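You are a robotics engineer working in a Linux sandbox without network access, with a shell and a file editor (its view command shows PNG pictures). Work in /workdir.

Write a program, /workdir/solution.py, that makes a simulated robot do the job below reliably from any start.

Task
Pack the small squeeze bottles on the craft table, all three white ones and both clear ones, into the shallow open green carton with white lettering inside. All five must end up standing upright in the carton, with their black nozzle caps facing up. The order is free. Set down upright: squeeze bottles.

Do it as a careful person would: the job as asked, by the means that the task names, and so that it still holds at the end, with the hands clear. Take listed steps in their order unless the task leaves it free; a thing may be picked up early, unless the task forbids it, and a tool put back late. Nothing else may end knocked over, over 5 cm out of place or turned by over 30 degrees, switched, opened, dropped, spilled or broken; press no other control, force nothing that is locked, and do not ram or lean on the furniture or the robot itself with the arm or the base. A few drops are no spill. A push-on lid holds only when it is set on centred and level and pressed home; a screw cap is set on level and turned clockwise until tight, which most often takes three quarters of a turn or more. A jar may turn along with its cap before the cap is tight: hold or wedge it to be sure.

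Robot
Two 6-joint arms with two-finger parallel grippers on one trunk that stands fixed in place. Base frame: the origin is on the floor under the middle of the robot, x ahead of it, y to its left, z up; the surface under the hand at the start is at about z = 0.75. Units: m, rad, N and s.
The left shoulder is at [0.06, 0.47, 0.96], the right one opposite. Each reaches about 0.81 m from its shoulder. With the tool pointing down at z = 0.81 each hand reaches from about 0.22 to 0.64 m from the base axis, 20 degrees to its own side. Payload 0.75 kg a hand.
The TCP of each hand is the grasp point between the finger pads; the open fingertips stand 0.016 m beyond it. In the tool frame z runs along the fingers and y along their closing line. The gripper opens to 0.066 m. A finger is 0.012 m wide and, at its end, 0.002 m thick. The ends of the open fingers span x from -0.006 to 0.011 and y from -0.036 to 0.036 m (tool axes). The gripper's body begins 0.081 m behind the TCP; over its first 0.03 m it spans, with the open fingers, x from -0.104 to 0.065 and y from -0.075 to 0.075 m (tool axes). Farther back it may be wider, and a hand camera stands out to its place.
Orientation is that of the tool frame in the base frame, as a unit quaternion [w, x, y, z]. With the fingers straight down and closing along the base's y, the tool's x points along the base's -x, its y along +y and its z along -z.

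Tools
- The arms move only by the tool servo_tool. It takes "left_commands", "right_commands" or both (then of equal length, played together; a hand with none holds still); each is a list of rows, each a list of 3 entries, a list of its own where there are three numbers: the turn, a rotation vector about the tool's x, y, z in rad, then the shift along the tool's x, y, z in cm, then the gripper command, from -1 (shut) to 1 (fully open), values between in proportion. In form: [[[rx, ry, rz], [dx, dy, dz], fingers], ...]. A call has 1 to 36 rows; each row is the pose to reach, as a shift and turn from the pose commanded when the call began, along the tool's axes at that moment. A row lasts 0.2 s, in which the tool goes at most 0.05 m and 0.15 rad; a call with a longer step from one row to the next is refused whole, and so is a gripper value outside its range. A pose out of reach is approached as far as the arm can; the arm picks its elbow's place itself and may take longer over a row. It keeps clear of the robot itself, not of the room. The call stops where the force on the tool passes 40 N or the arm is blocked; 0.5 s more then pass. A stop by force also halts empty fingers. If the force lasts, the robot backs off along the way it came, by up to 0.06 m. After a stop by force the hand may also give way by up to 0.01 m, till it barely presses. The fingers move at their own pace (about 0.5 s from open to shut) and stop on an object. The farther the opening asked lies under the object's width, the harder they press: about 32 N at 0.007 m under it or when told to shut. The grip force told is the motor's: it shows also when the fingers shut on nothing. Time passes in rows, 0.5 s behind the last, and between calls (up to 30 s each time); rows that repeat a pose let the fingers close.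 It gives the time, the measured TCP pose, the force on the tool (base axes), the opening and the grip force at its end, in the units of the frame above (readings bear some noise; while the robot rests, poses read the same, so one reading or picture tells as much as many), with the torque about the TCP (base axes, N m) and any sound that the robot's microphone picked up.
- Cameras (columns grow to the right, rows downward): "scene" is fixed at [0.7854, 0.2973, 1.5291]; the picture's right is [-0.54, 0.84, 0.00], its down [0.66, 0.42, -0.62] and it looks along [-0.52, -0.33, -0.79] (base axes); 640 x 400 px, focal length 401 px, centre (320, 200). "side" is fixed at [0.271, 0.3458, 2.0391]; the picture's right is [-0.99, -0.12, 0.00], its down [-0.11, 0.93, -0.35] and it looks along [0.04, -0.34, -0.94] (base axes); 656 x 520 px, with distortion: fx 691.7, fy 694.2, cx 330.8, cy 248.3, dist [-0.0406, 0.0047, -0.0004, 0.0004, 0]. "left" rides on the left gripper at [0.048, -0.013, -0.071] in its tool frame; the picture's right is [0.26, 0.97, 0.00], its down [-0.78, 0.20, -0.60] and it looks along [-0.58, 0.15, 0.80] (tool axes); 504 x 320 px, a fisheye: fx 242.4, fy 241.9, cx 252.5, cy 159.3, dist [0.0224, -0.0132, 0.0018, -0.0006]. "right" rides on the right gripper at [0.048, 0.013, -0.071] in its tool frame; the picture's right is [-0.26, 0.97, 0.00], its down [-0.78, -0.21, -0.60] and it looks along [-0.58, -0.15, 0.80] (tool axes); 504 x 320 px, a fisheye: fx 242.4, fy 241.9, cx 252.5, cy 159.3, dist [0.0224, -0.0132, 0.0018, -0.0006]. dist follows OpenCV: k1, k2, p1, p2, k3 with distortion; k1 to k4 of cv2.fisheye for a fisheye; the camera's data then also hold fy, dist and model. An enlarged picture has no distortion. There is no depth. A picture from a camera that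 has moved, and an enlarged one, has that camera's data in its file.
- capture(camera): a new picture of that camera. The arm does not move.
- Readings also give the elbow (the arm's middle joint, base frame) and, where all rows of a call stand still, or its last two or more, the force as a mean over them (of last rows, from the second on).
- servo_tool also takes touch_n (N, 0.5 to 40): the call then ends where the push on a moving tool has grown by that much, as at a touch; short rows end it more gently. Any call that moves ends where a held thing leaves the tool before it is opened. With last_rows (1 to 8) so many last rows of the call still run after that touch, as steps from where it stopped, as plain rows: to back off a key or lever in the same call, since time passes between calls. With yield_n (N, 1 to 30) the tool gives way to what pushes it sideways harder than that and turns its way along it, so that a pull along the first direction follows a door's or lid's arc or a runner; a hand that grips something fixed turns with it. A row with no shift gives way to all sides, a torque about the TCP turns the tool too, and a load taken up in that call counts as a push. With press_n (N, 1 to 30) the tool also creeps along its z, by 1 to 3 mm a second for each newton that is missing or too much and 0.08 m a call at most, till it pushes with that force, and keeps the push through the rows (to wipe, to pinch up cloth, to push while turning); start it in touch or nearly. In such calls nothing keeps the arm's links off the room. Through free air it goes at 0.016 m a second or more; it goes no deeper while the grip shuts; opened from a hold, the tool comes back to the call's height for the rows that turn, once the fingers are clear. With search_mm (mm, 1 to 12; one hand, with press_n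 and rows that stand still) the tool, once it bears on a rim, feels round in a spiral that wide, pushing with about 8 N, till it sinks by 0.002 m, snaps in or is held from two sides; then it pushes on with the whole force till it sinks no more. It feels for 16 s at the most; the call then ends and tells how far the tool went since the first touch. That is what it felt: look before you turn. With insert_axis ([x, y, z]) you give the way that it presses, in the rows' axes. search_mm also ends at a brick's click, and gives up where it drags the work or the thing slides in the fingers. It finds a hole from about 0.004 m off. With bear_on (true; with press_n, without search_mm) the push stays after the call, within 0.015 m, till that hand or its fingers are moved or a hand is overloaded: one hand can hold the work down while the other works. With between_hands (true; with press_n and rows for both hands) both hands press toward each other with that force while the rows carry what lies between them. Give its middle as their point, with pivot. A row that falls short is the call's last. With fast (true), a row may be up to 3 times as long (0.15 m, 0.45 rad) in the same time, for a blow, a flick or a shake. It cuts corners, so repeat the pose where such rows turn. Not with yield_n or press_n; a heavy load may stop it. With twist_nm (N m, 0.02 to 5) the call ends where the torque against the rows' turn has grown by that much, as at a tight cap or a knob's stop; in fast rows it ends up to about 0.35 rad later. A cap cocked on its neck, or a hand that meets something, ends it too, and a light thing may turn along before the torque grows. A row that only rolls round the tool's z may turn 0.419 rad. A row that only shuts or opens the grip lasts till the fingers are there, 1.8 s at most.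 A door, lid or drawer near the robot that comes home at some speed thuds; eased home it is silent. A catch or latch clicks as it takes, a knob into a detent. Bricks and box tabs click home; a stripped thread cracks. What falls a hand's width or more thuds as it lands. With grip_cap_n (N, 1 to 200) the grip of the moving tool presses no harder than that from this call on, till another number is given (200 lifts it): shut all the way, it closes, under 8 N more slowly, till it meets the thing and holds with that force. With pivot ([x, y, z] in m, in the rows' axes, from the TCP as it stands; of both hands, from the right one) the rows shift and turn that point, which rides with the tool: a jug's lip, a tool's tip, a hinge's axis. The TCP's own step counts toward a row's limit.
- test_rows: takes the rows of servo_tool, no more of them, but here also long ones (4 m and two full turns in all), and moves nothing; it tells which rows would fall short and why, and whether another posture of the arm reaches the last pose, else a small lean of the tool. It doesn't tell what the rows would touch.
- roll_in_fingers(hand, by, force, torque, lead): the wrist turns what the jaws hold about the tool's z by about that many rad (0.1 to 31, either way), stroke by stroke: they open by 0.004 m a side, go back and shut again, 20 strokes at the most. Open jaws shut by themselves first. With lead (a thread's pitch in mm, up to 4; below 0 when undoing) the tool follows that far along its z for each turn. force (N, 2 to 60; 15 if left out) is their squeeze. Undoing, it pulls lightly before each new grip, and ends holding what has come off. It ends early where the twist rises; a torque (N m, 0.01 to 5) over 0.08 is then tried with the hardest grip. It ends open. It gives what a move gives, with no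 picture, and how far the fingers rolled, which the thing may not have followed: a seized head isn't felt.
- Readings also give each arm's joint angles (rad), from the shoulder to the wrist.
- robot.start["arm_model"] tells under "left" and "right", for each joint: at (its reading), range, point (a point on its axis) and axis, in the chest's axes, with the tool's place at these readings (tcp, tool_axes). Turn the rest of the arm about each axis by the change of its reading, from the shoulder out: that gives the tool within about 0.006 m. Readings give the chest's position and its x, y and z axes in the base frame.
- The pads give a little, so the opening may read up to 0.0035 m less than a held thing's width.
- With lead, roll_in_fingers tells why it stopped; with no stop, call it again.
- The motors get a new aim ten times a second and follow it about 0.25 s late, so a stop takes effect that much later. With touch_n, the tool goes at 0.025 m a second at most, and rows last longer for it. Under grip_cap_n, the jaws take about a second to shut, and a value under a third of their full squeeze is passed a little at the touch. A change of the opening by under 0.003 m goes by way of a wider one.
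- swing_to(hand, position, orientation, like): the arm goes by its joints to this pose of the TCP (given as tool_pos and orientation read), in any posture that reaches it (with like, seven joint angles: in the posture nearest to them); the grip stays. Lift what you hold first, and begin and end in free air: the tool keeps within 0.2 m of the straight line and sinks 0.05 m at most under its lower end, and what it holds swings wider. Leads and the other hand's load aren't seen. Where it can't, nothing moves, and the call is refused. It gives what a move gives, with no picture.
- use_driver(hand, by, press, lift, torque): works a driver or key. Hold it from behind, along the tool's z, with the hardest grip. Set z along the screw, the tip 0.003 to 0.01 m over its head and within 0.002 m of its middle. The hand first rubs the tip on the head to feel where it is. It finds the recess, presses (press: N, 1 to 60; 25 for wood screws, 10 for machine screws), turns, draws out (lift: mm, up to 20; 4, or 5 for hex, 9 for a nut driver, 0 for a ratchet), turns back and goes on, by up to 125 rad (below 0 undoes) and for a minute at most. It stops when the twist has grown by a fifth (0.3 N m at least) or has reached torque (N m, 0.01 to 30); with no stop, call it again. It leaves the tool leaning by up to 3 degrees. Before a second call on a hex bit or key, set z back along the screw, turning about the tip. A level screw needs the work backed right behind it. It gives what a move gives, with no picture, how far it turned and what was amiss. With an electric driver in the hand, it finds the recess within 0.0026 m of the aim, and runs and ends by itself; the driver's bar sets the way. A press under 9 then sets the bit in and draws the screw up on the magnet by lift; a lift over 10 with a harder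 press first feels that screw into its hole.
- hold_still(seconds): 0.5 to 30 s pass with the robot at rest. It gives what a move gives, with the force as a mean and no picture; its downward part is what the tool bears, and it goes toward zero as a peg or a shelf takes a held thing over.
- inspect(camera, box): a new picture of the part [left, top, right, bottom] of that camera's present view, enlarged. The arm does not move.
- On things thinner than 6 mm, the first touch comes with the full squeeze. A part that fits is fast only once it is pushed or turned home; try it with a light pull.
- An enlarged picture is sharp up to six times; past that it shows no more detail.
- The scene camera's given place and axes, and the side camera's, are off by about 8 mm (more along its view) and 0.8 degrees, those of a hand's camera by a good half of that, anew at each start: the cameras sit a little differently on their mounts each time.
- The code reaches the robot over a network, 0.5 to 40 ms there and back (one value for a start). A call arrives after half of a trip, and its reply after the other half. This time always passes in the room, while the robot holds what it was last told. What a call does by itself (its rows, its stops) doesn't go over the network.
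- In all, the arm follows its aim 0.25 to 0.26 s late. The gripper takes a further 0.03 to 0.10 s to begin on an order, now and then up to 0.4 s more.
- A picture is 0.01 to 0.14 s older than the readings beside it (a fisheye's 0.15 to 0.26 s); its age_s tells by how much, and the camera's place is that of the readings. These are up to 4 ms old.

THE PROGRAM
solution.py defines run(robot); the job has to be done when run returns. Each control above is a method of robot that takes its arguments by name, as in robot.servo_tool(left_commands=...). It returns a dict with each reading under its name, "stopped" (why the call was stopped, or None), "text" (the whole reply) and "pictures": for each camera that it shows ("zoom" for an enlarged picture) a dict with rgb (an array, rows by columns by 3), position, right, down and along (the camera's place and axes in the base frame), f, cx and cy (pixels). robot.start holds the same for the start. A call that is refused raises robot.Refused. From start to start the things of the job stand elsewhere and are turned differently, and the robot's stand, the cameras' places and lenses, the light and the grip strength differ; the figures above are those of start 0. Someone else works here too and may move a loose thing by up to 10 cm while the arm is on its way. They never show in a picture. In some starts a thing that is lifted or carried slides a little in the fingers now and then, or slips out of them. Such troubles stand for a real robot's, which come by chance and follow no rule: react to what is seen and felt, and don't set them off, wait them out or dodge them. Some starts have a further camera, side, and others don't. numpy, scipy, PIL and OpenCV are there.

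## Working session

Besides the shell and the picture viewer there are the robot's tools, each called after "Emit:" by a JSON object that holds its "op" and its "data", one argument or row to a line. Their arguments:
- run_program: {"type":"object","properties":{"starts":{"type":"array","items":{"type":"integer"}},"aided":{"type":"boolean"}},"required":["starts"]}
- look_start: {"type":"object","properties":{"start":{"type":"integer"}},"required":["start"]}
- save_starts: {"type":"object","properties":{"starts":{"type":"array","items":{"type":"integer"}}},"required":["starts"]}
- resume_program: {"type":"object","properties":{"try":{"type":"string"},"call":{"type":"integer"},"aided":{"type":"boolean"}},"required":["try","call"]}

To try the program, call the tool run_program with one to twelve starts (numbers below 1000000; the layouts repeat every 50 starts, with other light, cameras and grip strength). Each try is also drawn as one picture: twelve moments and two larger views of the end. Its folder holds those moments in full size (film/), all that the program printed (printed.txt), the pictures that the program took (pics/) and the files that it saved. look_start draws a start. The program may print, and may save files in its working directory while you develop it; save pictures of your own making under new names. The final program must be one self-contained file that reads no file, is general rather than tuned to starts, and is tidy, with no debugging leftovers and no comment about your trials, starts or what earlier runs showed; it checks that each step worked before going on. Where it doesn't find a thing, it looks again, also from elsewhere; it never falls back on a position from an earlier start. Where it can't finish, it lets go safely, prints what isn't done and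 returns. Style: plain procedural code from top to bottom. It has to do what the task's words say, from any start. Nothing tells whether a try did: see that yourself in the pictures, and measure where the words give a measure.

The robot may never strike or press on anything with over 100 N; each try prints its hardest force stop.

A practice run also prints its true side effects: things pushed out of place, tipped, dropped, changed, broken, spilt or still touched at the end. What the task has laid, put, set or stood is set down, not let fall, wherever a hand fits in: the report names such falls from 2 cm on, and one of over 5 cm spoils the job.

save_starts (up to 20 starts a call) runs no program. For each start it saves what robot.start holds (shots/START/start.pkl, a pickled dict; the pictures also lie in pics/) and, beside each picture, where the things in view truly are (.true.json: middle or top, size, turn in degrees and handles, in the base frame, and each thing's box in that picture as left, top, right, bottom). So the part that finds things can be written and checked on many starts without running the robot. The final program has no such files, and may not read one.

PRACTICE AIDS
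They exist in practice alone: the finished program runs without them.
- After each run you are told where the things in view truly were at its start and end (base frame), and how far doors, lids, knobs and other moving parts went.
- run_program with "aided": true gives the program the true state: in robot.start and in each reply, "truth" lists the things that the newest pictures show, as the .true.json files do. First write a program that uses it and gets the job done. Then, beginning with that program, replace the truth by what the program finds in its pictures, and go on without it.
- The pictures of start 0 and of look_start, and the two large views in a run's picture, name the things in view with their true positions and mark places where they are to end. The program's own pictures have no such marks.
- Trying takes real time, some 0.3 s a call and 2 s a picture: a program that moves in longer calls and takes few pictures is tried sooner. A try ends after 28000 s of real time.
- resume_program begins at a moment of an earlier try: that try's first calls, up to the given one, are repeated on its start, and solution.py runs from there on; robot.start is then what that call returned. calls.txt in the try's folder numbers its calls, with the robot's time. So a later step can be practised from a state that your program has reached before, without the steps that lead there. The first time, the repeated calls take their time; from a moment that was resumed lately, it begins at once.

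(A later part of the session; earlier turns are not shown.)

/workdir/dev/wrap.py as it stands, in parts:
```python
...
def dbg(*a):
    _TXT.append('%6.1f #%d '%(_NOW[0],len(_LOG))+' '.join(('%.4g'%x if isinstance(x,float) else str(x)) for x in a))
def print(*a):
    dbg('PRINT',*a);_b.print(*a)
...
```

```bash
cd /workdir; python3 - <<'E'
import glob,re,numpy as np
for d in sorted(glob.glob('runs/*/dbg.txt')):
    if d[5:8] in('002','003','004'): continue
    for l in open(d):
        if ' held [' in l:
            v=np.array(l.split('[')[1].split(']')[0].split(),float)
            if np.abs(v).max()>4.5: print(d[5:-8],l.strip()[:130])
E
```

```text
006_start1 37.6 #29 held [19.6  6.6 51. ] [-31.8  -0.1 -17.6] axis [-17.8999   1.9201] 0.6493 w 0.0335 footz 0.9285
006_start1 41.8 #33 held [18.9  6.5 51.6] [-31.6  -0.2 -17.8] axis [-18.7245   1.7747] 0.6413 w 0.0335 footz 0.7967
006_start1 79.0 #66 held [36.1 -2.5 44.7] [-21.3  -0.6 -19.4] axis [-3.1281 -1.0427] 0.6059 w 0.0334 footz 0.9187
006_start1 83.7 #71 held [40.  -0.4 41.8] [-20.1  -0.3 -19.7] axis [-0.7125 -0.6174] 0.6312 w 0.0334 footz 0.7894
006_start1 122.2 #105 held [30.6  0.  48.3] [-19.6   0.2 -21.5] axis [ 0.0166 -0.2058] 0.8153 w 0.034 footz 0.917
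006_start1 127.7 #111 held [30.5  1.1 48.5] [-20.7   0.7 -20.6] axis [ 0.635  -0.9029] 0.7815 w 0.034 footz 0.7879
006_start1 163.2 #145 held [19.2  0.1 55.7] [ -8.6   0.3 -25.7] axis [-0.7391  0.5662] 0.777 w 0.0341 footz 0.9169
006_start1 167.9 #150 held [19.3  1.7 56.3] [ -9.3   0.7 -24.8] axis [-1.1009 -0.1982] 0.7906 w 0.0341 footz 0.7905
006_start1 202.8 #183 held [31.   0.8 51.5] [-12.9  -0.1 -22.4] axis [1.7066 2.0872] 0.8025 w 0.0333 footz 0.9162
006_start1 207.5 #188 held [28.  -0.2 53.1] [-13.   -0.2 -22.5] axis [0.0932 0.5491] 0.7775 w 0.0333 footz 0.7899
006_start2 35.1 #29 held [27.8  0.5 50.1] [-15.3   0.2 -24.4] axis [2.     1.0837] 0.6964 w 0.0348 footz 0.9187
006_start2 40.0 #34 held [25.5  0.1 51.1] [-15.6   0.1 -24.4] axis [ 0.3976 -0.0978] 0.6984 w 0.0348 footz 0.7916
006_start2 80.1 #72 held [ 2.2 -0.1 57.8] [ -9.5   1.  -27.4] axis [-1.6684 -1.1066] 0.7733 w 0.0342 footz 0.9199
006_start2 84.9 #77 held [ 2.8 -0.1 57.6] [ -9.1   0.9 -27.6] axis [-2.194 -1.406] 0.7861 w 0.0342 footz 0.7934
006_start2 122.5 #110 held [27.5  1.1 51.4] [-12.9  -0.8 -24.4] axis [-0.832  -1.0315] 0.8175 w 0.0334 footz 0.9172
006_start2 126.5 #114 held [29.6  0.4 50.6] [-13.3  -0.6 -23.9] axis [ 0.6026 -1.9601] 0.7802 w 0.0334 footz 0.7942
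006_start2 160.3 #145 held [19.9  0.8 56.3] [ -7.4  -0.2 -25.3] axis [-1.4838  0.4252] 0.792 w 0.0335 footz 0.9181
006_start2 165.1 #150 held [19.9  0.7 56.1] [ -7.1  -0.4 -25.5] axis [-1.9895  0.9935] 0.7042 w 0.0335 footz 0.7933
006_start2 200.0 #183 held [12.  -0.2 55.5] [ -2.4  -0.1 -29.3] axis [-0.3426 -0.3453] 0.8235 w 0.0335 footz 0.9215
006_start2 204.8 #188 held [21.5  2.2 54.9] [ -3.3  -0.3 -27.4] axis [5.2297 3.6558] 0.7776 w 0.0335 footz 0.7913
006_start3 29.9 #26 held [26.2  0.1 52.6] [-13.9   0.1 -23.5] axis [-0.152  -0.1375] 0.8579 w 0.0347 footz 0.9187
006_start3 34.7 #31 held [26.4  0.1 52.6] [-14.2   0.  -23.2] axis [ 0.0464 -0.0344] 0.8683 w 0.0347 footz 0.7925
006_start3 71.5 #64 held [19.8  1.2 54.2] [ -9.4  -0.4 -26.7] axis [ 0.4074 -0.9718] 0.8513 w 0.0337 footz 0.9188
006_start3 76.2 #69 held [25.9  2.5 52.9] [-10.3  -0.7 -25. ] axis [4.5751 1.6651] 0.8094 w 0.0337 footz 0.7926
006_start3 112.3 #102 held [10.6  0.  56.2] [ -6.1  -0.  -28.2] axis [0.7357 0.5553] 0.8206 w 0.0346 footz 0.9198
006_start3 117.0 #107 held [15.5  1.8 56.5] [ -7.   -0.2 -26.5] axis [4.7136 1.5144] 0.761 w 0.0346 footz 0.7915
006_start3 156.7 #142 held [16.6 -0.5 57. ] [-16.1   0.2 -22.5] axis [-3.5465  4.5549] 0.7594 w 0.0343 footz 0.919
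006_start3 161.4 #147 held [25.6 -0.2 51.9] [-15.    0.2 -23.9] axis [-0.0256  0.3665] 0.7197 w 0.0343 footz 0.7927
006_start3 195.4 #179 held [22.2  0.8 59.4] [-11.3   0.4 -19.8] axis [ 2.2479 -1.6373] 0.7535 w 0.0347 footz 0.9152
006_start3 200.1 #184 held [20.   0.7 60.3] [-11.5   0.5 -19.8] axis [ 0.7242 -0.6184] 0.7466 w 0.0347 footz 0.7927
006_start5 35.0 #29 held [27.6  0.9 48.8] [-22.7  -0.4 -20.9] axis [-0.6262 -1.0219] 0.8419 w 0.0334 footz 0.9175
006_start5 39.8 #34 held [30.1  0.8 47.3] [-23.4  -0.1 -20.1] axis [ 1.4202 -2.2791] 0.8518 w 0.0334 footz 0.7906
006_start5 76.1 #66 held [22.6 -0.2 56.1] [ -5.8  -0.  -25.1] axis [-0.3488  0.4855] 0.7637 w 0.0334 footz 0.914
006_start5 80.9 #71 held [22.4 -0.2 56.5] [ -6.1   0.1 -24.7] axis [-0.7784  0.7254] 0.7263 w 0.0334 footz 0.7937
006_start5 116.6 #103 held [31.3 -3.  50.8] [-12.7  -2.3 -23.1] axis [1.8418 1.8023] 0.8234 w 0.0334 footz 0.9182
006_start5 121.3 #108 held [29.6 -3.2 51.7] [-12.9  -2.4 -23. ] axis [0.7681 1.1901] 0.7976 w 0.0334 footz 0.7923
006_start5 155.4 #141 held [12.6  1.  55.7] [ -2.9   0.3 -28.9] axis [-0.0989 -1.0438] 0.7361 w 0.0334 footz 0.9175
006_start5 160.1 #146 held [18.7 -1.6 55.1] [ -3.    0.2 -28.1] axis [ 3.6554 -2.4455] 0.6369 w 0.0334 footz 0.7926
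006_start6 34.2 #26 held [19.5  0.3 55.8] [ -9.2  -0.3 -25.3] axis [-1.0374  0.4832] 0.7929 w 0.0348 footz 0.9215
006_start6 38.8 #31 held [18.6  0.4 56. ] [ -9.3  -0.4 -25.4] axis [-1.3604  0.4655] 0.8429 w 0.0348 footz 0.7938
006_start6 73.8 #65 held [12.8  0.6 56.2] [ -1.7   0.7 -28.5] axis [-0.1779  0.3352] 0.7419 w 0.0346 footz 0.9197
006_start6 78.4 #70 held [12.9  0.6 56.3] [ -1.8   0.8 -28.4] axis [-0.2885  0.5843] 0.7166 w 0.0346 footz 0.7934
006_start6 112.9 #104 held [27.1 -0.2 49.4] [-13.4  -0.  -26.5] axis [0.007  0.1031] 0.7805 w 0.0333 footz 0.921
006_start6 117.6 #109 held [27.2 -0.4 49.4] [-13.5  -0.  -26.4] axis [-0.2006 -0.1339] 0.7581 w 0.0333 footz 0.7921
006_start6 153.4 #145 held [ 4.7 -0.9 54.5] [ -8.1   0.3 -30.5] axis [-1.4495 -0.857 ] 0.8288 w 0.0334 footz 0.922
006_start6 158.1 #150 held [ 5.  -1.  55.5] [ -9.1  -0.3 -29.3] axis [-1.0435 -0.807 ] 0.7973 w 0.0334 footz 0.7927
006_start6 191.9 #183 held [14.6 -0.4 56. ] [ -2.9   0.2 -28.2] axis [ 1.2768 -1.5328] 0.7721 w 0.0336 footz 0.9181
006_start6 196.6 #188 held [13.1  0.  56.2] [ -3.1   0.4 -28.2] axis [ 0.2002 -0.6879] 0.7583 w 0.0336 footz 0.7921
007_start10 24.7 #24 held [ 4.2 -1.7 58. ] [  2.7   0.4 -28. ] axis [0.6553 0.7979] 0.7817 w 0.0338 footz 0.75
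007_start10 31.4 #30 held [ 4.6 -1.4 57.9] [  3.2   0.4 -28. ] axis [1.1579 0.1448] 0.7892 w 0.0335 footz 0.9176
007_start10 36.2 #35 held [ 8.8 -2.  57.7] [  3.5   0.3 -28.1] axis [ 3.4704 -0.7768] 0.8125 w 0.0333 footz 0.7932
007_start10 68.5 #66 held [ 4.1 -1.4 54.7] [  2.4   0.2 -31.2] axis [0.5556 0.3412] 0.7788 w 0.0346 footz 0.7486
007_start10 76.3 #72 held [ 4.6 -0.8 54.4] [  3.    0.2 -31.5] axis [ 0.3939 -1.1854] 0.76 w 0.0342 footz 0.9217
007_start10 81.0 #77 held [ 4.  -1.3 54.5] [  2.9   0.2 -31.5] axis [ 0.6399 -0.7051] 0.7644 w 0.0342 footz 0.7919
007_start10 113.9 #108 held [29.9 -1.6 53.8] [ -2.9   1.1 -25.6] axis [ 2.4026 -1.922 ] 0.7513 w 0.0347 footz 0.7487
007_start10 120.4 #114 held [26.2 -0.7 54.7] [ -2.7   1.  -26.3] axis [ 1.055  -0.2107] 0.7295 w 0.0348 footz 0.9014
007_start10 125.1 #119 held [27.1 -0.9 54.4] [ -2.7   0.9 -26.3] axis [0.0107 0.9965] 0.7296 w 0.0348 footz 0.7935
007_start10 153.5 #150 held [17.6 -1.7 55. ] [ -2.8  -0.1 -28.5] axis [3.2411 1.651 ] 0.7362 w 0.0341 footz 0.7496
007_start10 160.2 #156 held [12.7  0.1 54.9] [ -1.3   0.  -29.9] axis [-1.0812 -0.2139] 0.7765 w 0.0341 footz 0.9181
007_start10 165.0 #161 held [19.5 -1.6 54.7] [ -1.8  -0.  -28.6] axis [ 3.687  -0.2453] 0.7483 w 0.0341 footz 0.7921
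007_start11 29.3 #27 held [39.8 -0.1 42.5] [-10.5   1.  -27.3] axis [ 0.2947 -0.2376] 0.7183 w 0.032 footz 0.7579
007_start11 35.9 #33 held [39.8 -1.1 42.5] [-10.    0.8 -27.6] axis [0.9388 1.2767] 0.7544 w 0.032 footz 0.9174
007_start11 40.6 #38 held [41.3 -1.2 41.5] [ -9.6   0.6 -27.8] axis [1.1078 0.6248] 0.7672 w 0.032 footz 0.792
007_start11 73.7 #70 held [32.4  3.1 49. ] [-10.4  -1.9 -25.4] axis [3.4265 0.59  ] 0.7331 w 0.0347 footz 0.7445
007_start11 80.1 #76 held [28.6  1.8 50.9] [ -9.4  -1.1 -26.2] axis [ 0.4623 -2.7061] 0.8033 w 0.0344 footz 0.9188
007_start11 84.8 #81 held [29.8  2.3 50.4] [ -9.5  -1.2 -26. ] axis [ 1.189  -2.3863] 0.7972 w 0.0344 footz 0.7918
007_start11 114.6 #112 held [11.8  0.4 53.2] [ -3.1  -0.8 -31.5] axis [-0.4963 -0.0948] 0.8057 w 0.0344 footz 0.752
007_start11 121.2 #118 held [13.2  0.7 52.7] [ -1.7  -0.5 -32. ] axis [-0.4089 -0.4467] 0.7584 w 0.0343 footz 0.9211
007_start11 125.9 #123 held [12.   1.5 52.9] [ -1.9  -0.4 -31.9] axis [-1.6558 -0.1344] 0.7896 w 0.0343 footz 0.793
007_start11 155.2 #154 held [26.  -3.5 49. ] [ -9.9  -1.2 -29.2] axis [-3.7169  1.2383] 0.8081 w 0.0334 footz 0.7534
007_start11 160.7 #160 held [27.6 -2.6 48.3] [ -9.2  -1.1 -29.4] axis [-2.9313 -0.2652] 0.8113 w 0.0334 footz 0.921
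007_start11 165.4 #165 held [32.1  0.3 46.6] [ -9.7  -1.  -28.5] axis [ 1.0716 -1.0789] 0.754 w 0.0334 footz 0.7925
007_start11 193.4 #195 held [13.9 -0.1 54.9] [ -1.7  -0.1 -29.7] axis [-0.2841  0.4366] 0.7998 w 0.0335 footz 0.754
007_start11 199.8 #201 held [13.3 -0.2 55.5] [ -1.2  -0.1 -29.3] axis [-0.0408  0.4897] 0.8519 w 0.0335 footz 0.9188
007_start11 204.5 #206 held [13.8 -0.3 55.7] [ -1.5   0.  -28.9] axis [0.0578 0.0719] 0.8611 w 0.0335 footz 0.7923
007_start12 29.2 #25 held [37.8  0.4 44.9] [-10.7  -0.8 -26.1] axis [ 0.9069 -0.7062] 0.7795 w 0.0333 footz 0.7538
007_start12 66.1 #58 held [27.8 -1.8 46.1] [-17.6   1.4 -26.9] axis [ 0.2944 -1.3603] 0.8447 w 0.0343 footz 0.7562
007_start12 73.4 #64 held [28.3 -1.6 45.6] [-18.1   1.3 -26.7] axis [-2.7677  1.4027] 0.7616 w 0.0343 footz 0.9087
007_start12 78.8 #70 held [28.8 -1.4 45.4] [-17.9   1.2 -26.8] axis [-2.1468  1.6268] 0.7699 w 0.0343 footz 0.7867
007_start12 112.5 #105 held [18.8  1.9 52.4] [-11.3  -1.8 -28. ] axis [ 1.9718 -0.4881] 0.782 w 0.0346 footz 0.7478
007_start12 119.0 #111 held [19.5  0.9 49.3] [ -8.4  -1.2 -32. ] axis [ 0.7412 -0.9747] 0.7423 w 0.0345 footz 0.912
007_start12 123.1 #115 held [23.2  1.7 50.8] [-10.2  -1.6 -28.4] axis [ 4.356  -0.3302] 0.6791 w 0.0345 footz 0.7872
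007_start12 151.4 #145 held [24.8  0.5 53. ] [ -4.3  -1.  -27.8] axis [ 0.1357 -0.046 ] 0.7623 w 0.0337 footz 0.748
007_start12 157.5 #151 held [23.7  0.9 53.7] [ -3.9  -0.7 -27.7] axis [-1.13    0.5904] 0.8335 w 0.0337 footz 0.9157
007_start12 162.2 #156 held [24.4  0.8 54.1] [ -4.7  -0.4 -26.8] axis [-0.7274  0.3839] 0.7572 w 0.0337 footz 0.7929
007_start12 191.8 #187 held [15.  -0.3 54.3] [ -0.4   0.4 -30.3] axis [-0.0581  0.5813] 0.8211 w 0.0336 footz 0.7512
007_start12 198.7 #193 held [11.6 -0.1 55.1] [  0.1   0.6 -30.1] axis [-1.6145 -0.0544] 0.8177 w 0.0336 footz 0.911
007_start12 202.6 #197 held [13.5 -0.7 54.9] [  0.1   0.5 -30.1] axis [-1.1452  0.5703] 0.8143 w 0.0336 footz 0.7903
007_start13 31.1 #27 held [28.9 -1.4 42. ] [-20.1   1.9 -28.6] axis [-1.1808 -1.304 ] 0.786 w 0.0348 footz 0.7487
007_start13 38.5 #33 held [10.1 -9.1 52.4] [-27.1   0.2 -24.6] axis [-11.6217  -2.0381] 0.63 w 0.0348 footz 0.9282
007_start13 43.1 #38 held [11.5 -8.7 51.7] [-26.8   0.3 -24.8] axis [-11.0254  -1.8676] 0.644 w 0.0348 footz 0.7927
007_start13 75.3 #68 held [35.6 -0.4 45.1] [-13.9  -0.9 -25.2] axis [-0.8269  0.1828] 0.8719 w 0.0338 footz 0.7521
007_start13 81.7 #74 held [35.9 -1.2 44.8] [-13.9  -0.4 -25.3] axis [0.0203 0.4754] 0.8267 w 0.0338 footz 0.9179
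007_start13 86.4 #79 held [35.5 -1.1 45.1] [-14.   -0.3 -25.2] axis [-0.5383  0.8293] 0.833 w 0.0338 footz 0.7931
007_start13 115.5 #109 held [32.6  0.3 47. ] [-11.5  -0.1 -26.9] axis [ 2.3167 -1.173 ] 0.7775 w 0.034 footz 0.7489
007_start13 121.7 #115 held [34.2  0.6 46. ] [-10.6  -0.1 -27.4] axis [3.735 0.085] 0.7988 w 0.034 footz 0.9205
007_start13 126.4 #120 held [34.7  1.1 45.8] [-10.6  -0.1 -27.4] axis [ 3.5437 -0.3801] 0.7932 w 0.034 footz 0.7935
007_start13 157.8 #151 held [25.  -1.4 52.2] [ -4.8  -0.1 -28.5] axis [0.0744 0.2003] 0.8213 w 0.0337 footz 0.7499
007_start13 165.2 #157 held [25.6 -1.8 52.1] [ -4.8   0.  -28.3] axis [1.6379 0.3516] 0.7991 w 0.0337 footz 0.9179
007_start13 169.9 #162 held [25.8 -1.5 51.9] [ -4.5  -0.1 -28.6] axis [1.0158 0.371 ] 0.8466 w 0.0337 footz 0.7931
007_start13 197.0 #192 held [15.  -0.4 54.7] [  0.   -0.3 -30. ] axis [-0.666   0.7181] 0.7947 w 0.0343 footz 0.7504
007_start13 203.5 #198 held [14.4 -0.8 54.7] [  1.1  -0.4 -30.3] axis [-1.1012  0.1538] 0.8071 w 0.0343 footz 0.9197
007_start13 208.1 #203 held [14.4 -0.4 54.9] [  1.   -0.4 -30.1] axis [-1.3952  0.0692] 0.8032 w 0.0343 footz 0.7926
007_start14 24.8 #24 held [ 3.7 -0.4 55.3] [  1.8   0.6 -30.7] axis [0.5128 0.14  ] 0.7562 w 0.0349 footz 0.75
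007_start14 31.6 #30 held [ 4.2 -0.9 55.1] [  2.    0.5 -30.8] axis [ 1.3391 -0.1274] 0.7459 w 0.0349 footz 0.9215
007_start14 36.2 #35 held [ 4.5 -0.9 55.3] [  2.    0.6 -30.7] axis [ 1.2708 -0.2819] 0.7481 w 0.0349 footz 0.793
007_start14 67.5 #69 held [ 2.3  0.5 59. ] [  1.9  -0.2 -27. ] axis [ 0.1519 -0.4806] 0.8165 w 0.0347 footz 0.7503
007_start14 75.4 #75 held [ 8.1 -1.4 60.2] [  0.8   0.4 -25.5] axis [3.9599 2.024 ] 0.7917 w 0.034 footz 0.9155
007_start14 80.0 #80 held [ 5.1 -1.1 59.7] [  1.    0.2 -26.2] axis [1.7348 1.1275] 0.8083 w 0.034 footz 0.7939
007_start14 109.6 #111 held [14.1 -1.  54. ] [ -1.3   0.4 -30.6] axis [0.1127 0.2566] 0.7653 w 0.034 footz 0.7516
007_start14 115.6 #117 held [14.5  0.1 53.8] [ -0.3   0.5 -30.9] axis [-0.2754  0.0027] 0.7002 w 0.0338 footz 0.9215
007_start14 120.2 #122 held [15.4 -1.2 54.1] [ -0.7   0.5 -30.3] axis [0.8767 0.1155] 0.6379 w 0.0338 footz 0.792
007_start14 150.5 #153 held [26.3  0.5 51.8] [ -9.2  -0.2 -26.5] axis [0.0371 3.7651] 0.7278 w 0.0333 footz 0.7466
007_start14 156.9 #159 held [23.5  0.5 49.9] [ -6.7   0.6 -30.7] axis [ 0.4119 -0.0666] 0.8131 w 0.0333 footz 0.9252
007_start14 162.2 #165 held [24.1  0.2 49.6] [ -6.3   0.8 -30.8] axis [0.5946 0.731 ] 0.8176 w 0.0333 footz 0.788
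007_start14 193.5 #197 held [29.6 -2.2 51.3] [ -5.5   1.3 -27.2] axis [ 3.2083 -3.3386] 0.681 w 0.0343 footz 0.7518
007_start14 200.1 #203 held [24.3 -1.3 57. ] [ -9.2   1.8 -22.1] axis [ 3.7642 -0.0829] 0.6916 w 0.0343 footz 0.8958
007_start14 204.7 #208 held [27.9 -2.5 55.7] [ -9.2   1.9 -21.8] axis [5.3404 1.8447] 0.6947 w 0.0343 footz 0.7935
007_start15 29.3 #24 held [25.9 -0.9 50.6] [ -6.6   0.6 -29. ] axis [-1.6668 -2.1961] 0.6874 w 0.0336 footz 0.7475
007_start15 37.9 #30 held [21.1  0.9 51.8] [ -6.6   0.8 -29.6] axis [-0.6665  0.6778] 0.7319 w 0.0336 footz 0.9197
007_start15 42.5 #35 held [22.9 -0.4 54.1] [ -8.9   1.2 -25.8] axis [ 1.8459 -0.0562] 0.7188 w 0.0336 footz 0.7913
007_start15 72.5 #66 held [13.3  1.9 54.6] [ -1.3  -0.4 -30.1] axis [-0.7327 -0.8599] 0.7766 w 0.0337 footz 0.7496
007_start15 79.2 #72 held [14.2  0.8 54.2] [ -0.9  -0.3 -30.5] axis [-0.2963 -0.8282] 0.7223 w 0.0334 footz 0.9196
007_start15 83.8 #77 held [13.9  0.9 54.2] [ -1.   -0.1 -30.5] axis [-0.7587 -0.2923] 0.7418 w 0.0334 footz 0.7929
007_start15 113.8 #108 held [37.4 -1.6 45. ] [-12.2   0.2 -25.2] axis [-1.0059  0.5009] 0.7736 w 0.0338 footz 0.7492
007_start15 120.0 #114 held [37.  -1.9 45.2] [-12.   -0.1 -25.5] axis [-1.8254 -0.0998] 0.6788 w 0.0338 footz 0.9214
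007_start15 124.7 #119 held [37.  -2.  45.2] [-11.8  -0.1 -25.6] axis [-2.1184 -0.2757] 0.6372 w 0.0338 footz 0.7929
007_start15 155.7 #150 held [36.1 -0.5 48.4] [ -5.8  -0.8 -26.7] axis [0.4122 0.3572] 0.7572 w 0.033 footz 0.7501
007_start15 160.9 #156 held [29.8 -0.4 51.6] [ -3.6  -0.4 -27.7] axis [-1.2476 -5.3426] 0.6671 w 0.0312 footz 0.9197
007_start15 165.5 #161 held [37.  -0.7 48.5] [ -2.8  -0.5 -27.8] axis [-0.3257 -0.9129] 0.727 w 0.0312 footz 0.793
007_start15 193.9 #192 held [ 5.2  0.2 54.5] [  3.3   0.6 -31.5] axis [0.678  0.2534] 0.7821 w 0.0348 footz 0.7498
007_start15 200.7 #198 held [ 5.6 -0.1 54.6] [  3.7   0.6 -31.3] axis [ 1.2413 -0.3191] 0.7613 w 0.0348 footz 0.9213
007_start15 205.4 #203 held [11.  -2.5 55.3] [  3.3   0.6 -30.3] axis [ 5.2804 -0.6001] 0.7583 w 0.0348 footz 0.7924
007_start16 28.0 #24 held [38.2 -0.1 46.5] [-12.4  -0.1 -23. ] axis [-0.6138 -0.2821] 0.8091 w 0.0337 footz 0.7453
007_start16 35.8 #30 held [26.1  1.9 53.7] [-14.2   0.2 -22.2] axis [-7.3633  2.628 ] 0.8194 w 0.0337 footz 0.9178
007_start16 40.4 #35 held [38.  -0.2 47.1] [-12.   -0.1 -22.9] axis [-0.7506  0.3047] 0.807 w 0.0337 footz 0.7933
007_start16 72.2 #67 held [30.8  0.2 48.9] [ -9.8  -0.1 -26.9] axis [-0.0597 -0.3893] 0.815 w 0.0329 footz 0.748
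007_start16 78.6 #73 held [32.9 -0.3 46.3] [ -8.7   0.1 -29. ] axis [0.4455 0.6018] 0.746 w 0.0329 footz 0.9203
007_start16 83.2 #78 held [37.2  0.7 44. ] [ -7.9   0.2 -29.2] axis [2.5386 1.8469] 0.7628 w 0.0329 footz 0.793
007_start16 115.8 #112 held [ 4.7  0.3 53.5] [ -8.   -0.3 -31.6] axis [-0.0523  0.5097] 0.7841 w 0.0348 footz 0.7507
007_start16 122.3 #118 held [ 5.6  0.6 53.3] [ -8.1  -0.5 -31.6] axis [-1.285   0.1395] 0.7872 w 0.0343 footz 0.9232
007_start16 127.0 #123 held [ 4.9 -0.4 53.7] [ -8.3  -0.6 -31.3] axis [-1.6015  0.6792] 0.6904 w 0.0343 footz 0.7936
007_start16 158.1 #157 held [ 4.3 -2.7 60.2] [  1.7   1.2 -25.7] axis [ 3.3418 -0.3145] 0.7891 w 0.0347 footz 0.7498
007_start16 164.1 #163 held [ 1.1 -0.9 60. ] [  1.9   1.1 -25.9] axis [0.0334 1.4501] 0.8389 w 0.0345 footz 0.9179
007_start16 168.8 #168 held [ 4.7 -2.5 60.5] [  1.6   1.1 -25.4] axis [2.6539 1.5427] 0.8242 w 0.0345 footz 0.7924
007_start16 199.8 #202 held [17.  -4.  50.9] [-18.2  -1.  -27.4] axis [-2.8719 -3.0725] 0.782 w 0.0343 footz 0.7455
007_start16 206.2 #208 held [26.7  0.2 45.7] [-16.4  -0.4 -28.8] axis [1.7596 1.4257] 0.7519 w 0.0343 footz 0.9239
007_start16 210.8 #213 held [25.7 -0.2 46.2] [-16.2  -0.3 -28.9] axis [0.6918 0.5242] 0.7512 w 0.0343 footz 0.7935
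007_start4 29.1 #24 held [43.4  0.3 38.9] [-12.6  -0.1 -26.3] axis [ 1.8935 -4.0016] 0.8163 w 0.0322 footz 0.7454
007_start4 91.7 #78 held [36.2  1.7 44.3] [-11.9   0.2 -27. ] axis [-0.4824  1.1006] 0.7589 w 0.0333 footz 0.7466
007_start4 98.1 #84 held [36.9  0.8 43.6] [-12.3   0.4 -26.9] axis [-0.2289 -0.4365] 0.7406 w 0.0333 footz 0.906
007_start4 103.5 #90 held [36.9  1.1 43.6] [-12.7   0.6 -26.6] axis [ 0.2058 -0.6857] 0.7525 w 0.0333 footz 0.7933
007_start4 137.9 #125 held [30.7 -0.3 43. ] [-17.7   0.7 -28.1] axis [-0.3558 -0.8243] 0.7316 w 0.0347 footz 0.753
007_start4 144.2 #131 held [30.5 -0.8 43.3] [-17.4   0.9 -28. ] axis [-1.177   0.6692] 0.7271 w 0.0347 footz 0.9129
007_start4 149.6 #137 held [31.8 -1.2 42.6] [-16.8   1.  -28.4] axis [-1.1275  1.1448] 0.7286 w 0.0347 footz 0.7941
007_start4 181.6 #168 held [38.3 -0.2 42.9] [-12.2  -0.8 -26.7] axis [0.8705 0.0132] 0.8493 w 0.0333 footz 0.7481
007_start4 188.0 #174 held [37.4 -0.6 43.2] [-11.7  -0.5 -27.4] axis [ 0.6673 -0.8178] 0.8146 w 0.0333 footz 0.9082
007_start4 192.9 #179 held [35.2 -5.8 50. ] [ -2.6  -9.1 -27.1] axis [ -0.6923 -11.5315] 0.2227 w 0.0308 footz 0.7882
007_start4 229.1 #213 held [29.7  1.3 48.2] [ -8.9   0.2 -28.6] axis [0.01   0.4649] 0.8396 w 0.0339 footz 0.7472
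007_start4 235.9 #219 held [34.7 -0.  45.9] [ -8.7   0.2 -28.4] axis [ 2.9749 -1.9104] 0.7355 w 0.0339 footz 0.9067
007_start4 241.3 #225 held [35.  -0.3 45.7] [ -8.5   0.2 -28.5] axis [ 3.0923 -1.7037] 0.6869 w 0.0339 footz 0.794
007_start5 78.1 #66 held [30.8  3.5 45.7] [-16.8   0.3 -25.8] axis [-4.3076 10.0982] 0.7452 w 0.0318 footz 0.7578
007_start5 85.1 #72 held [36.3  4.2 42.4] [-14.3   0.3 -27.1] axis [-7.1819  5.0335] 0.7638 w 0.0317 footz 0.9184
007_start5 89.8 #77 held [35.6  4.2 42.8] [-14.4   0.3 -27.1] axis [-7.7085  6.1681] 0.737 w 0.0317 footz 0.7929
007_start5 122.9 #107 held [32.8 -0.2 46.9] [ -9.4   0.7 -28.1] axis [-0.089  -0.9311] 0.8287 w 0.0333 footz 0.7518
007_start5 130.3 #113 held [25.2  2.5 51.8] [-10.7   1.4 -26.3] axis [-3.2257  0.6662] 0.827 w 0.0334 footz 0.9169
007_start5 135.0 #118 held [26.5  2.  51.3] [-10.4   1.3 -26.4] axis [-2.925   0.9899] 0.8289 w 0.0334 footz 0.7921
007_start5 167.3 #149 held [37.4 -1.4 44.7] [-13.   -3.2 -24.9] axis [ 0.5791 -1.1774] 0.7358 w 0.0317 footz 0.746
007_start5 173.8 #155 held [37.4 -1.2 44.9] [-13.2  -3.5 -24.5] axis [ 1.6587 -1.0201] 0.8178 w 0.0317 footz 0.9195
007_start5 178.5 #160 held [36.7 -1.2 45.5] [-12.8  -3.3 -24.8] axis [ 0.7029 -2.175 ] 0.8178 w 0.0317 footz 0.792
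007_start5 206.7 #190 held [16.9  0.4 56.3] [  0.5   0.6 -28.1] axis [ 0.0886 -0.082 ] 0.7009 w 0.0333 footz 0.7514
007_start5 212.7 #196 held [16.6  0.1 56.2] [  1.5   0.5 -28.5] axis [0.2321 0.0169] 0.7589 w 0.0333 footz 0.9172
007_start5 217.4 #201 held [15.9 -1.3 56.1] [  1.5   0.4 -28.7] axis [-0.1076  1.2839] 0.741 w 0.0333 footz 0.7929
007_start5 249.4 #234 held [31.3 -3.3 45.5] [ -8.1  -1.  -30.9] axis [-0.3415 -0.6983] 0.7091 w 0.0323 footz 0.753
007_start5 255.6 #240 held [33.1 -3.4 45. ] [ -8.3  -1.1 -30.3] axis [-0.1477  1.5442] 0.752 w 0.0322 footz 0.9205
007_start5 260.3 #245 held [31.2 -3.5 46. ] [ -8.6  -1.2 -30.2] axis [-1.2879  0.5263] 0.6975 w 0.0322 footz 0.7935
007_start7 26.9 #24 held [25.3  5.8 52.8] [ -8.9   0.6 -25.9] axis [-5.1397  2.6943] 0.6548 w 0.0339 footz 0.7553
007_start7 33.9 #30 held [26.3  4.7 53.5] [ -8.4   1.2 -25.1] axis [-3.2927 -0.2039] 0.6974 w 0.0337 footz 0.8967
007_start7 38.8 #35 held [25.2 -1.4 54.1] [ -8.7   1.1 -24.9] axis [-2.8564  4.6549] 0.6922 w 0.0337 footz 0.7923
007_start7 72.7 #69 held [ 6.5  1.4 53.5] [ -7.1  -0.2 -31.4] axis [-1.0813  0.1556] 0.6854 w 0.0334 footz 0.7522
007_start7 78.8 #75 held [13.4  0.  56.5] [-11.5   1.7 -25.8] axis [ 6.6535 -2.1076] 0.6612 w 0.0334 footz 0.9195
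007_start7 83.6 #80 held [12.9  0.1 56.7] [-11.4   1.8 -25.8] axis [ 5.8468 -1.7195] 0.6993 w 0.0334 footz 0.7938
007_start7 113.0 #111 held [ 5.7 -0.9 56.6] [  2.7   0.5 -29.3] axis [1.5114 0.5401] 0.6821 w 0.035 footz 0.7496
007_start7 119.6 #117 held [ 6.6  0.1 56.4] [  3.5   0.4 -29.5] axis [ 1.5033 -0.951 ] 0.7267 w 0.035 footz 0.9214
007_start7 124.4 #122 held [ 6.1  1.8 56.7] [  3.5   0.4 -29.2] axis [ 0.2785 -1.364 ] 0.7222 w 0.0349 footz 0.7902
007_start7 154.6 #153 held [32.3 -0.3 49.1] [ -6.5  -0.5 -27.7] axis [-0.9543 -0.7527] 0.7853 w 0.0335 footz 0.75
007_start7 161.4 #159 held [33.   0.1 49.1] [ -5.6  -0.5 -27.7] axis [-0.3359 -1.1143] 0.81 w 0.0335 footz 0.917
007_start7 166.2 #164 held [33.6 -0.6 49.5] [ -6.6  -1.  -26.6] axis [-0.1474 -0.2141] 0.7881 w 0.0335 footz 0.7905
007_start7 196.2 #195 held [22.7 -0.5 51.5] [ -6.7   0.3 -29.3] axis [-0.431  -0.1653] 0.7126 w 0.0348 footz 0.749
007_start7 203.3 #201 held [22.8 -1.3 51.8] [ -6.5  -0.2 -29.1] axis [-0.6311  0.6521] 0.8157 w 0.0348 footz 0.9187
007_start7 208.1 #206 held [24.  -0.1 51. ] [ -5.7   0.2 -29.7] axis [-0.286   0.1435] 0.7912 w 0.0348 footz 0.7936
007_start8 26.6 #24 held [38.4 -0.5 46. ] [-12.2   0.6 -23.5] axis [ 0.5112 -0.2863] 0.7354 w 0.0332 footz 0.7538
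007_start8 32.9 #30 held [35.5 -0.3 46.9] [-11.6   0.6 -25.1] axis [-1.6938  1.7992] 0.6268 w 0.0332 footz 0.9154
007_start8 37.6 #35 held [30.7  2.1 50.6] [-12.2   1.1 -23.9] axis [-5.3688  2.8553] 0.7657 w 0.0332 footz 0.7936
007_start8 68.7 #65 held [35.6 -0.2 46.4] [ -8.8  -0.3 -27.3] axis [ 0.4771 -2.7537] 0.8103 w 0.0335 footz 0.7528
007_start8 75.5 #71 held [33.7  0.2 49.9] [ -7.2   0.1 -25.7] axis [ 0.4167 -0.3487] 0.7889 w 0.0327 footz 0.9152
007_start8 80.1 #76 held [33.5 -0.3 50.1] [ -7.3   0.1 -25.6] axis [0.2652 0.1774] 0.7476 w 0.0327 footz 0.7913
007_start8 113.5 #109 held [32.9 -1.7 44.6] [-16.1  -2.6 -26.1] axis [ 0.7773 -1.3061] 0.8122 w 0.0321 footz 0.7573
007_start8 120.0 #115 held [39.5 -2.8 40.6] [-13.3  -1.6 -27.3] axis [0.4826 1.7652] 0.6789 w 0.0316 footz 0.9193
007_start8 124.6 #120 held [35.7 -4.9 43.1] [-14.1  -1.8 -27. ] axis [-1.9585  0.0682] 0.6896 w 0.0316 footz 0.7927
007_start8 154.9 #150 held [34.5 -2.  48.3] [ -8.8   0.8 -25.9] axis [ 2.2171 -1.7496] 0.7987 w 0.0347 footz 0.7516
007_start8 162.5 #156 held [31.4 -0.8 50. ] [ -5.9  -0.3 -27.5] axis [-1.0568  1.8314] 0.7848 w 0.0334 footz 0.9153
007_start8 167.1 #161 held [32.4 -0.7 49.5] [ -5.8  -0.4 -27.5] axis [-1.1664  1.5838] 0.7936 w 0.0334 footz 0.7921
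007_start8 198.7 #194 held [19.5  0.6 52. ] [ -9.6  -0.8 -28.9] axis [-0.7459 -0.098 ] 0.7841 w 0.0344 footz 0.7525
007_start8 205.3 #200 held [20.6  0.3 51.6] [ -9.4  -0.9 -29. ] axis [ 0.0342 -1.2559] 0.7359 w 0.0344 footz 0.921
007_start8 209.9 #205 held [21.1  0.4 51.7] [ -9.9  -0.7 -28.5] axis [ 0.296  -1.0157] 0.7459 w 0.0344 footz 0.7927
007_start9 25.0 #25 held [ 2.2 -0.9 55.9] [  1.3   0.1 -30.1] axis [0.6003 0.5947] 0.783 w 0.0341 footz 0.748
007_start9 31.2 #31 held [ 1.6 -0.4 56.2] [  1.4   0.3 -29.8] axis [0.331  0.1383] 0.7844 w 0.0338 footz 0.9199
007_start9 35.9 #36 held [ 2.8 -0.1 55.6] [  2.    0.2 -30.4] axis [0.0272 0.211 ] 0.8015 w 0.0338 footz 0.7942
007_start9 66.8 #68 held [13.3  0.3 56.4] [ -2.3   0.1 -28.2] axis [-0.334   0.1246] 0.7599 w 0.0335 footz 0.7487
007_start9 72.7 #74 held [12.7  0.3 56.4] [ -1.6   0.1 -28.4] axis [ 0.685  -1.2509] 0.8056 w 0.0335 footz 0.9059
007_start9 77.5 #79 held [12.7  0.3 56.8] [ -2.    0.2 -27.9] axis [-0.6779  0.4127] 0.8274 w 0.0335 footz 0.7935
007_start9 106.7 #110 held [16.3  0.1 55.9] [ -0.6   0.2 -28.4] axis [1.0164 0.6072] 0.7887 w 0.0335 footz 0.7498
007_start9 112.9 #116 held [15.2  0.2 56.2] [ -0.7   0.1 -28.4] axis [0.5418 1.501 ] 0.7985 w 0.0335 footz 0.9085
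007_start9 117.7 #121 held [15.4  0.1 56.1] [ -0.5   0.1 -28.4] axis [-0.0069  0.424 ] 0.8027 w 0.0335 footz 0.7927
007_start9 147.1 #152 held [39.6  0.3 44.4] [-12.    0.9 -24.4] axis [0.1568 0.6073] 0.7922 w 0.0341 footz 0.7509
007_start9 153.9 #158 held [39.5  0.1 44.6] [-11.4   0.9 -24.7] axis [-0.4337  0.7488] 0.7665 w 0.034 footz 0.9172
007_start9 158.6 #163 held [40.6  1.1 43.8] [-11.1   0.8 -24.9] axis [0.4581 0.3238] 0.7557 w 0.034 footz 0.7926
007_start9 188.0 #194 held [15.4  0.8 56.3] [ -1.   -0.2 -28.1] axis [ 0.4846 -0.7791] 0.7545 w 0.0348 footz 0.7486
007_start9 193.6 #200 held [16.2  0.2 55.6] [  0.1  -0.  -28.8] axis [ 0.4553 -0.227 ] 0.7782 w 0.0348 footz 0.9212
007_start9 198.4 #205 held [15.5  1.  56.4] [ -0.7  -0.2 -28. ] axis [ 0.536  -1.1093] 0.7897 w 0.0348 footz 0.7926
009_start101 78.7 #51 held [-8.   2.6  9.6] local [-0.9  1.7  2.4] axis [-7.7  4.7] 0.7294 w 0.0314 footz 0.9352
009_start101 84.8 #57 held [ 5.1  0.2 -4.8] local [ 3.2  1.8 -0.9] axis [ 1.1 -1.5] 0.6677 w 0.0314 footz 0.8089
009_start117 175.7 #122 held [-15.1   7.4   7.1] local [-0.3  3.4  9.4] axis [-9.3  0.6] 0.7817 w 0.0334 footz 0.9282
009_start117 181.9 #128 held [-1.8 -7.5  1.4] local [-1.5 -0.5 10.5] axis [1.  3.8] 0.7339 w 0.0334 footz 0.8132
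010_start150 270.3 #184 held [-2.6 -2.4  9.1] local [10.3 -0.1 11.7] axis [-10.7   1. ] 0.8526 w 0.0337
010_start152 272.8 #175 held [2.2 2.1 5.3] local [-2.7  0.2 11.9] axis [4.4 2.6] 0.8312 w 0.0333
010_start152 380.8 #255 held [-1.3 -0.5 24.1] local [ 4.3 -0.1 31. ] axis [-0.2  2.7] 0.8264 w 0.0344
012_start201 596.8 #362 held [41.2  0.2 28.4] local [42.1 -0.6 36.5] axis [-4.   9.5] 0.6279 w 0.0221
012_start202 235.1 #145 held [-4.1  0.7  5.3] local [ 5.7 -0.1  9.5] axis [ 2.9 -4.2] 0.8747 w 0.0331
012_start209 673.2 #330 held [ 1.5 -1.1 -7.7] local [ 7.4 -0.5 -3.1] axis [53.1  1.6] 0.7477 w 0.031
012_start209 945.9 #434 held [-1.9 -0.   5.3] local [ 8.3 -0.4 -3.4] axis [ 0.3 -5.9] 0.6217 w 0.0305
012_start209 997.2 #454 held [ 3.4 -0.1 -7.9] local [ 7.  -0.5 -4.1] axis [5.8 4.4] 0.5905 w 0.0305
012_start209 1037.9 #471 held [ 2.5  0.  -5.1] local [ 6.8 -0.5 -2.9] axis [52.7  0. ] 0.7013 w 0.0305
012_start211 183.0 #119 held [-4.   0.9  5.1] local [ 0.4  0.9 11.3] axis [ 0.6 -3.5] 0.7633 w 0.0335
015_start510 72.8 #48 held [-1.  -0.1  6.2] local [ 5.5  0.5 12.5] axis [-2.2  0.8] 0.8231 w 0.0332 footz 0.9222
016_start510 346.8 #265 held [-4.  -0.2  4.8] local [12.7 -0.1  6.9] axis [-2.4 -5.5] 0.8107 w 0.0333 footz 0.9106
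```

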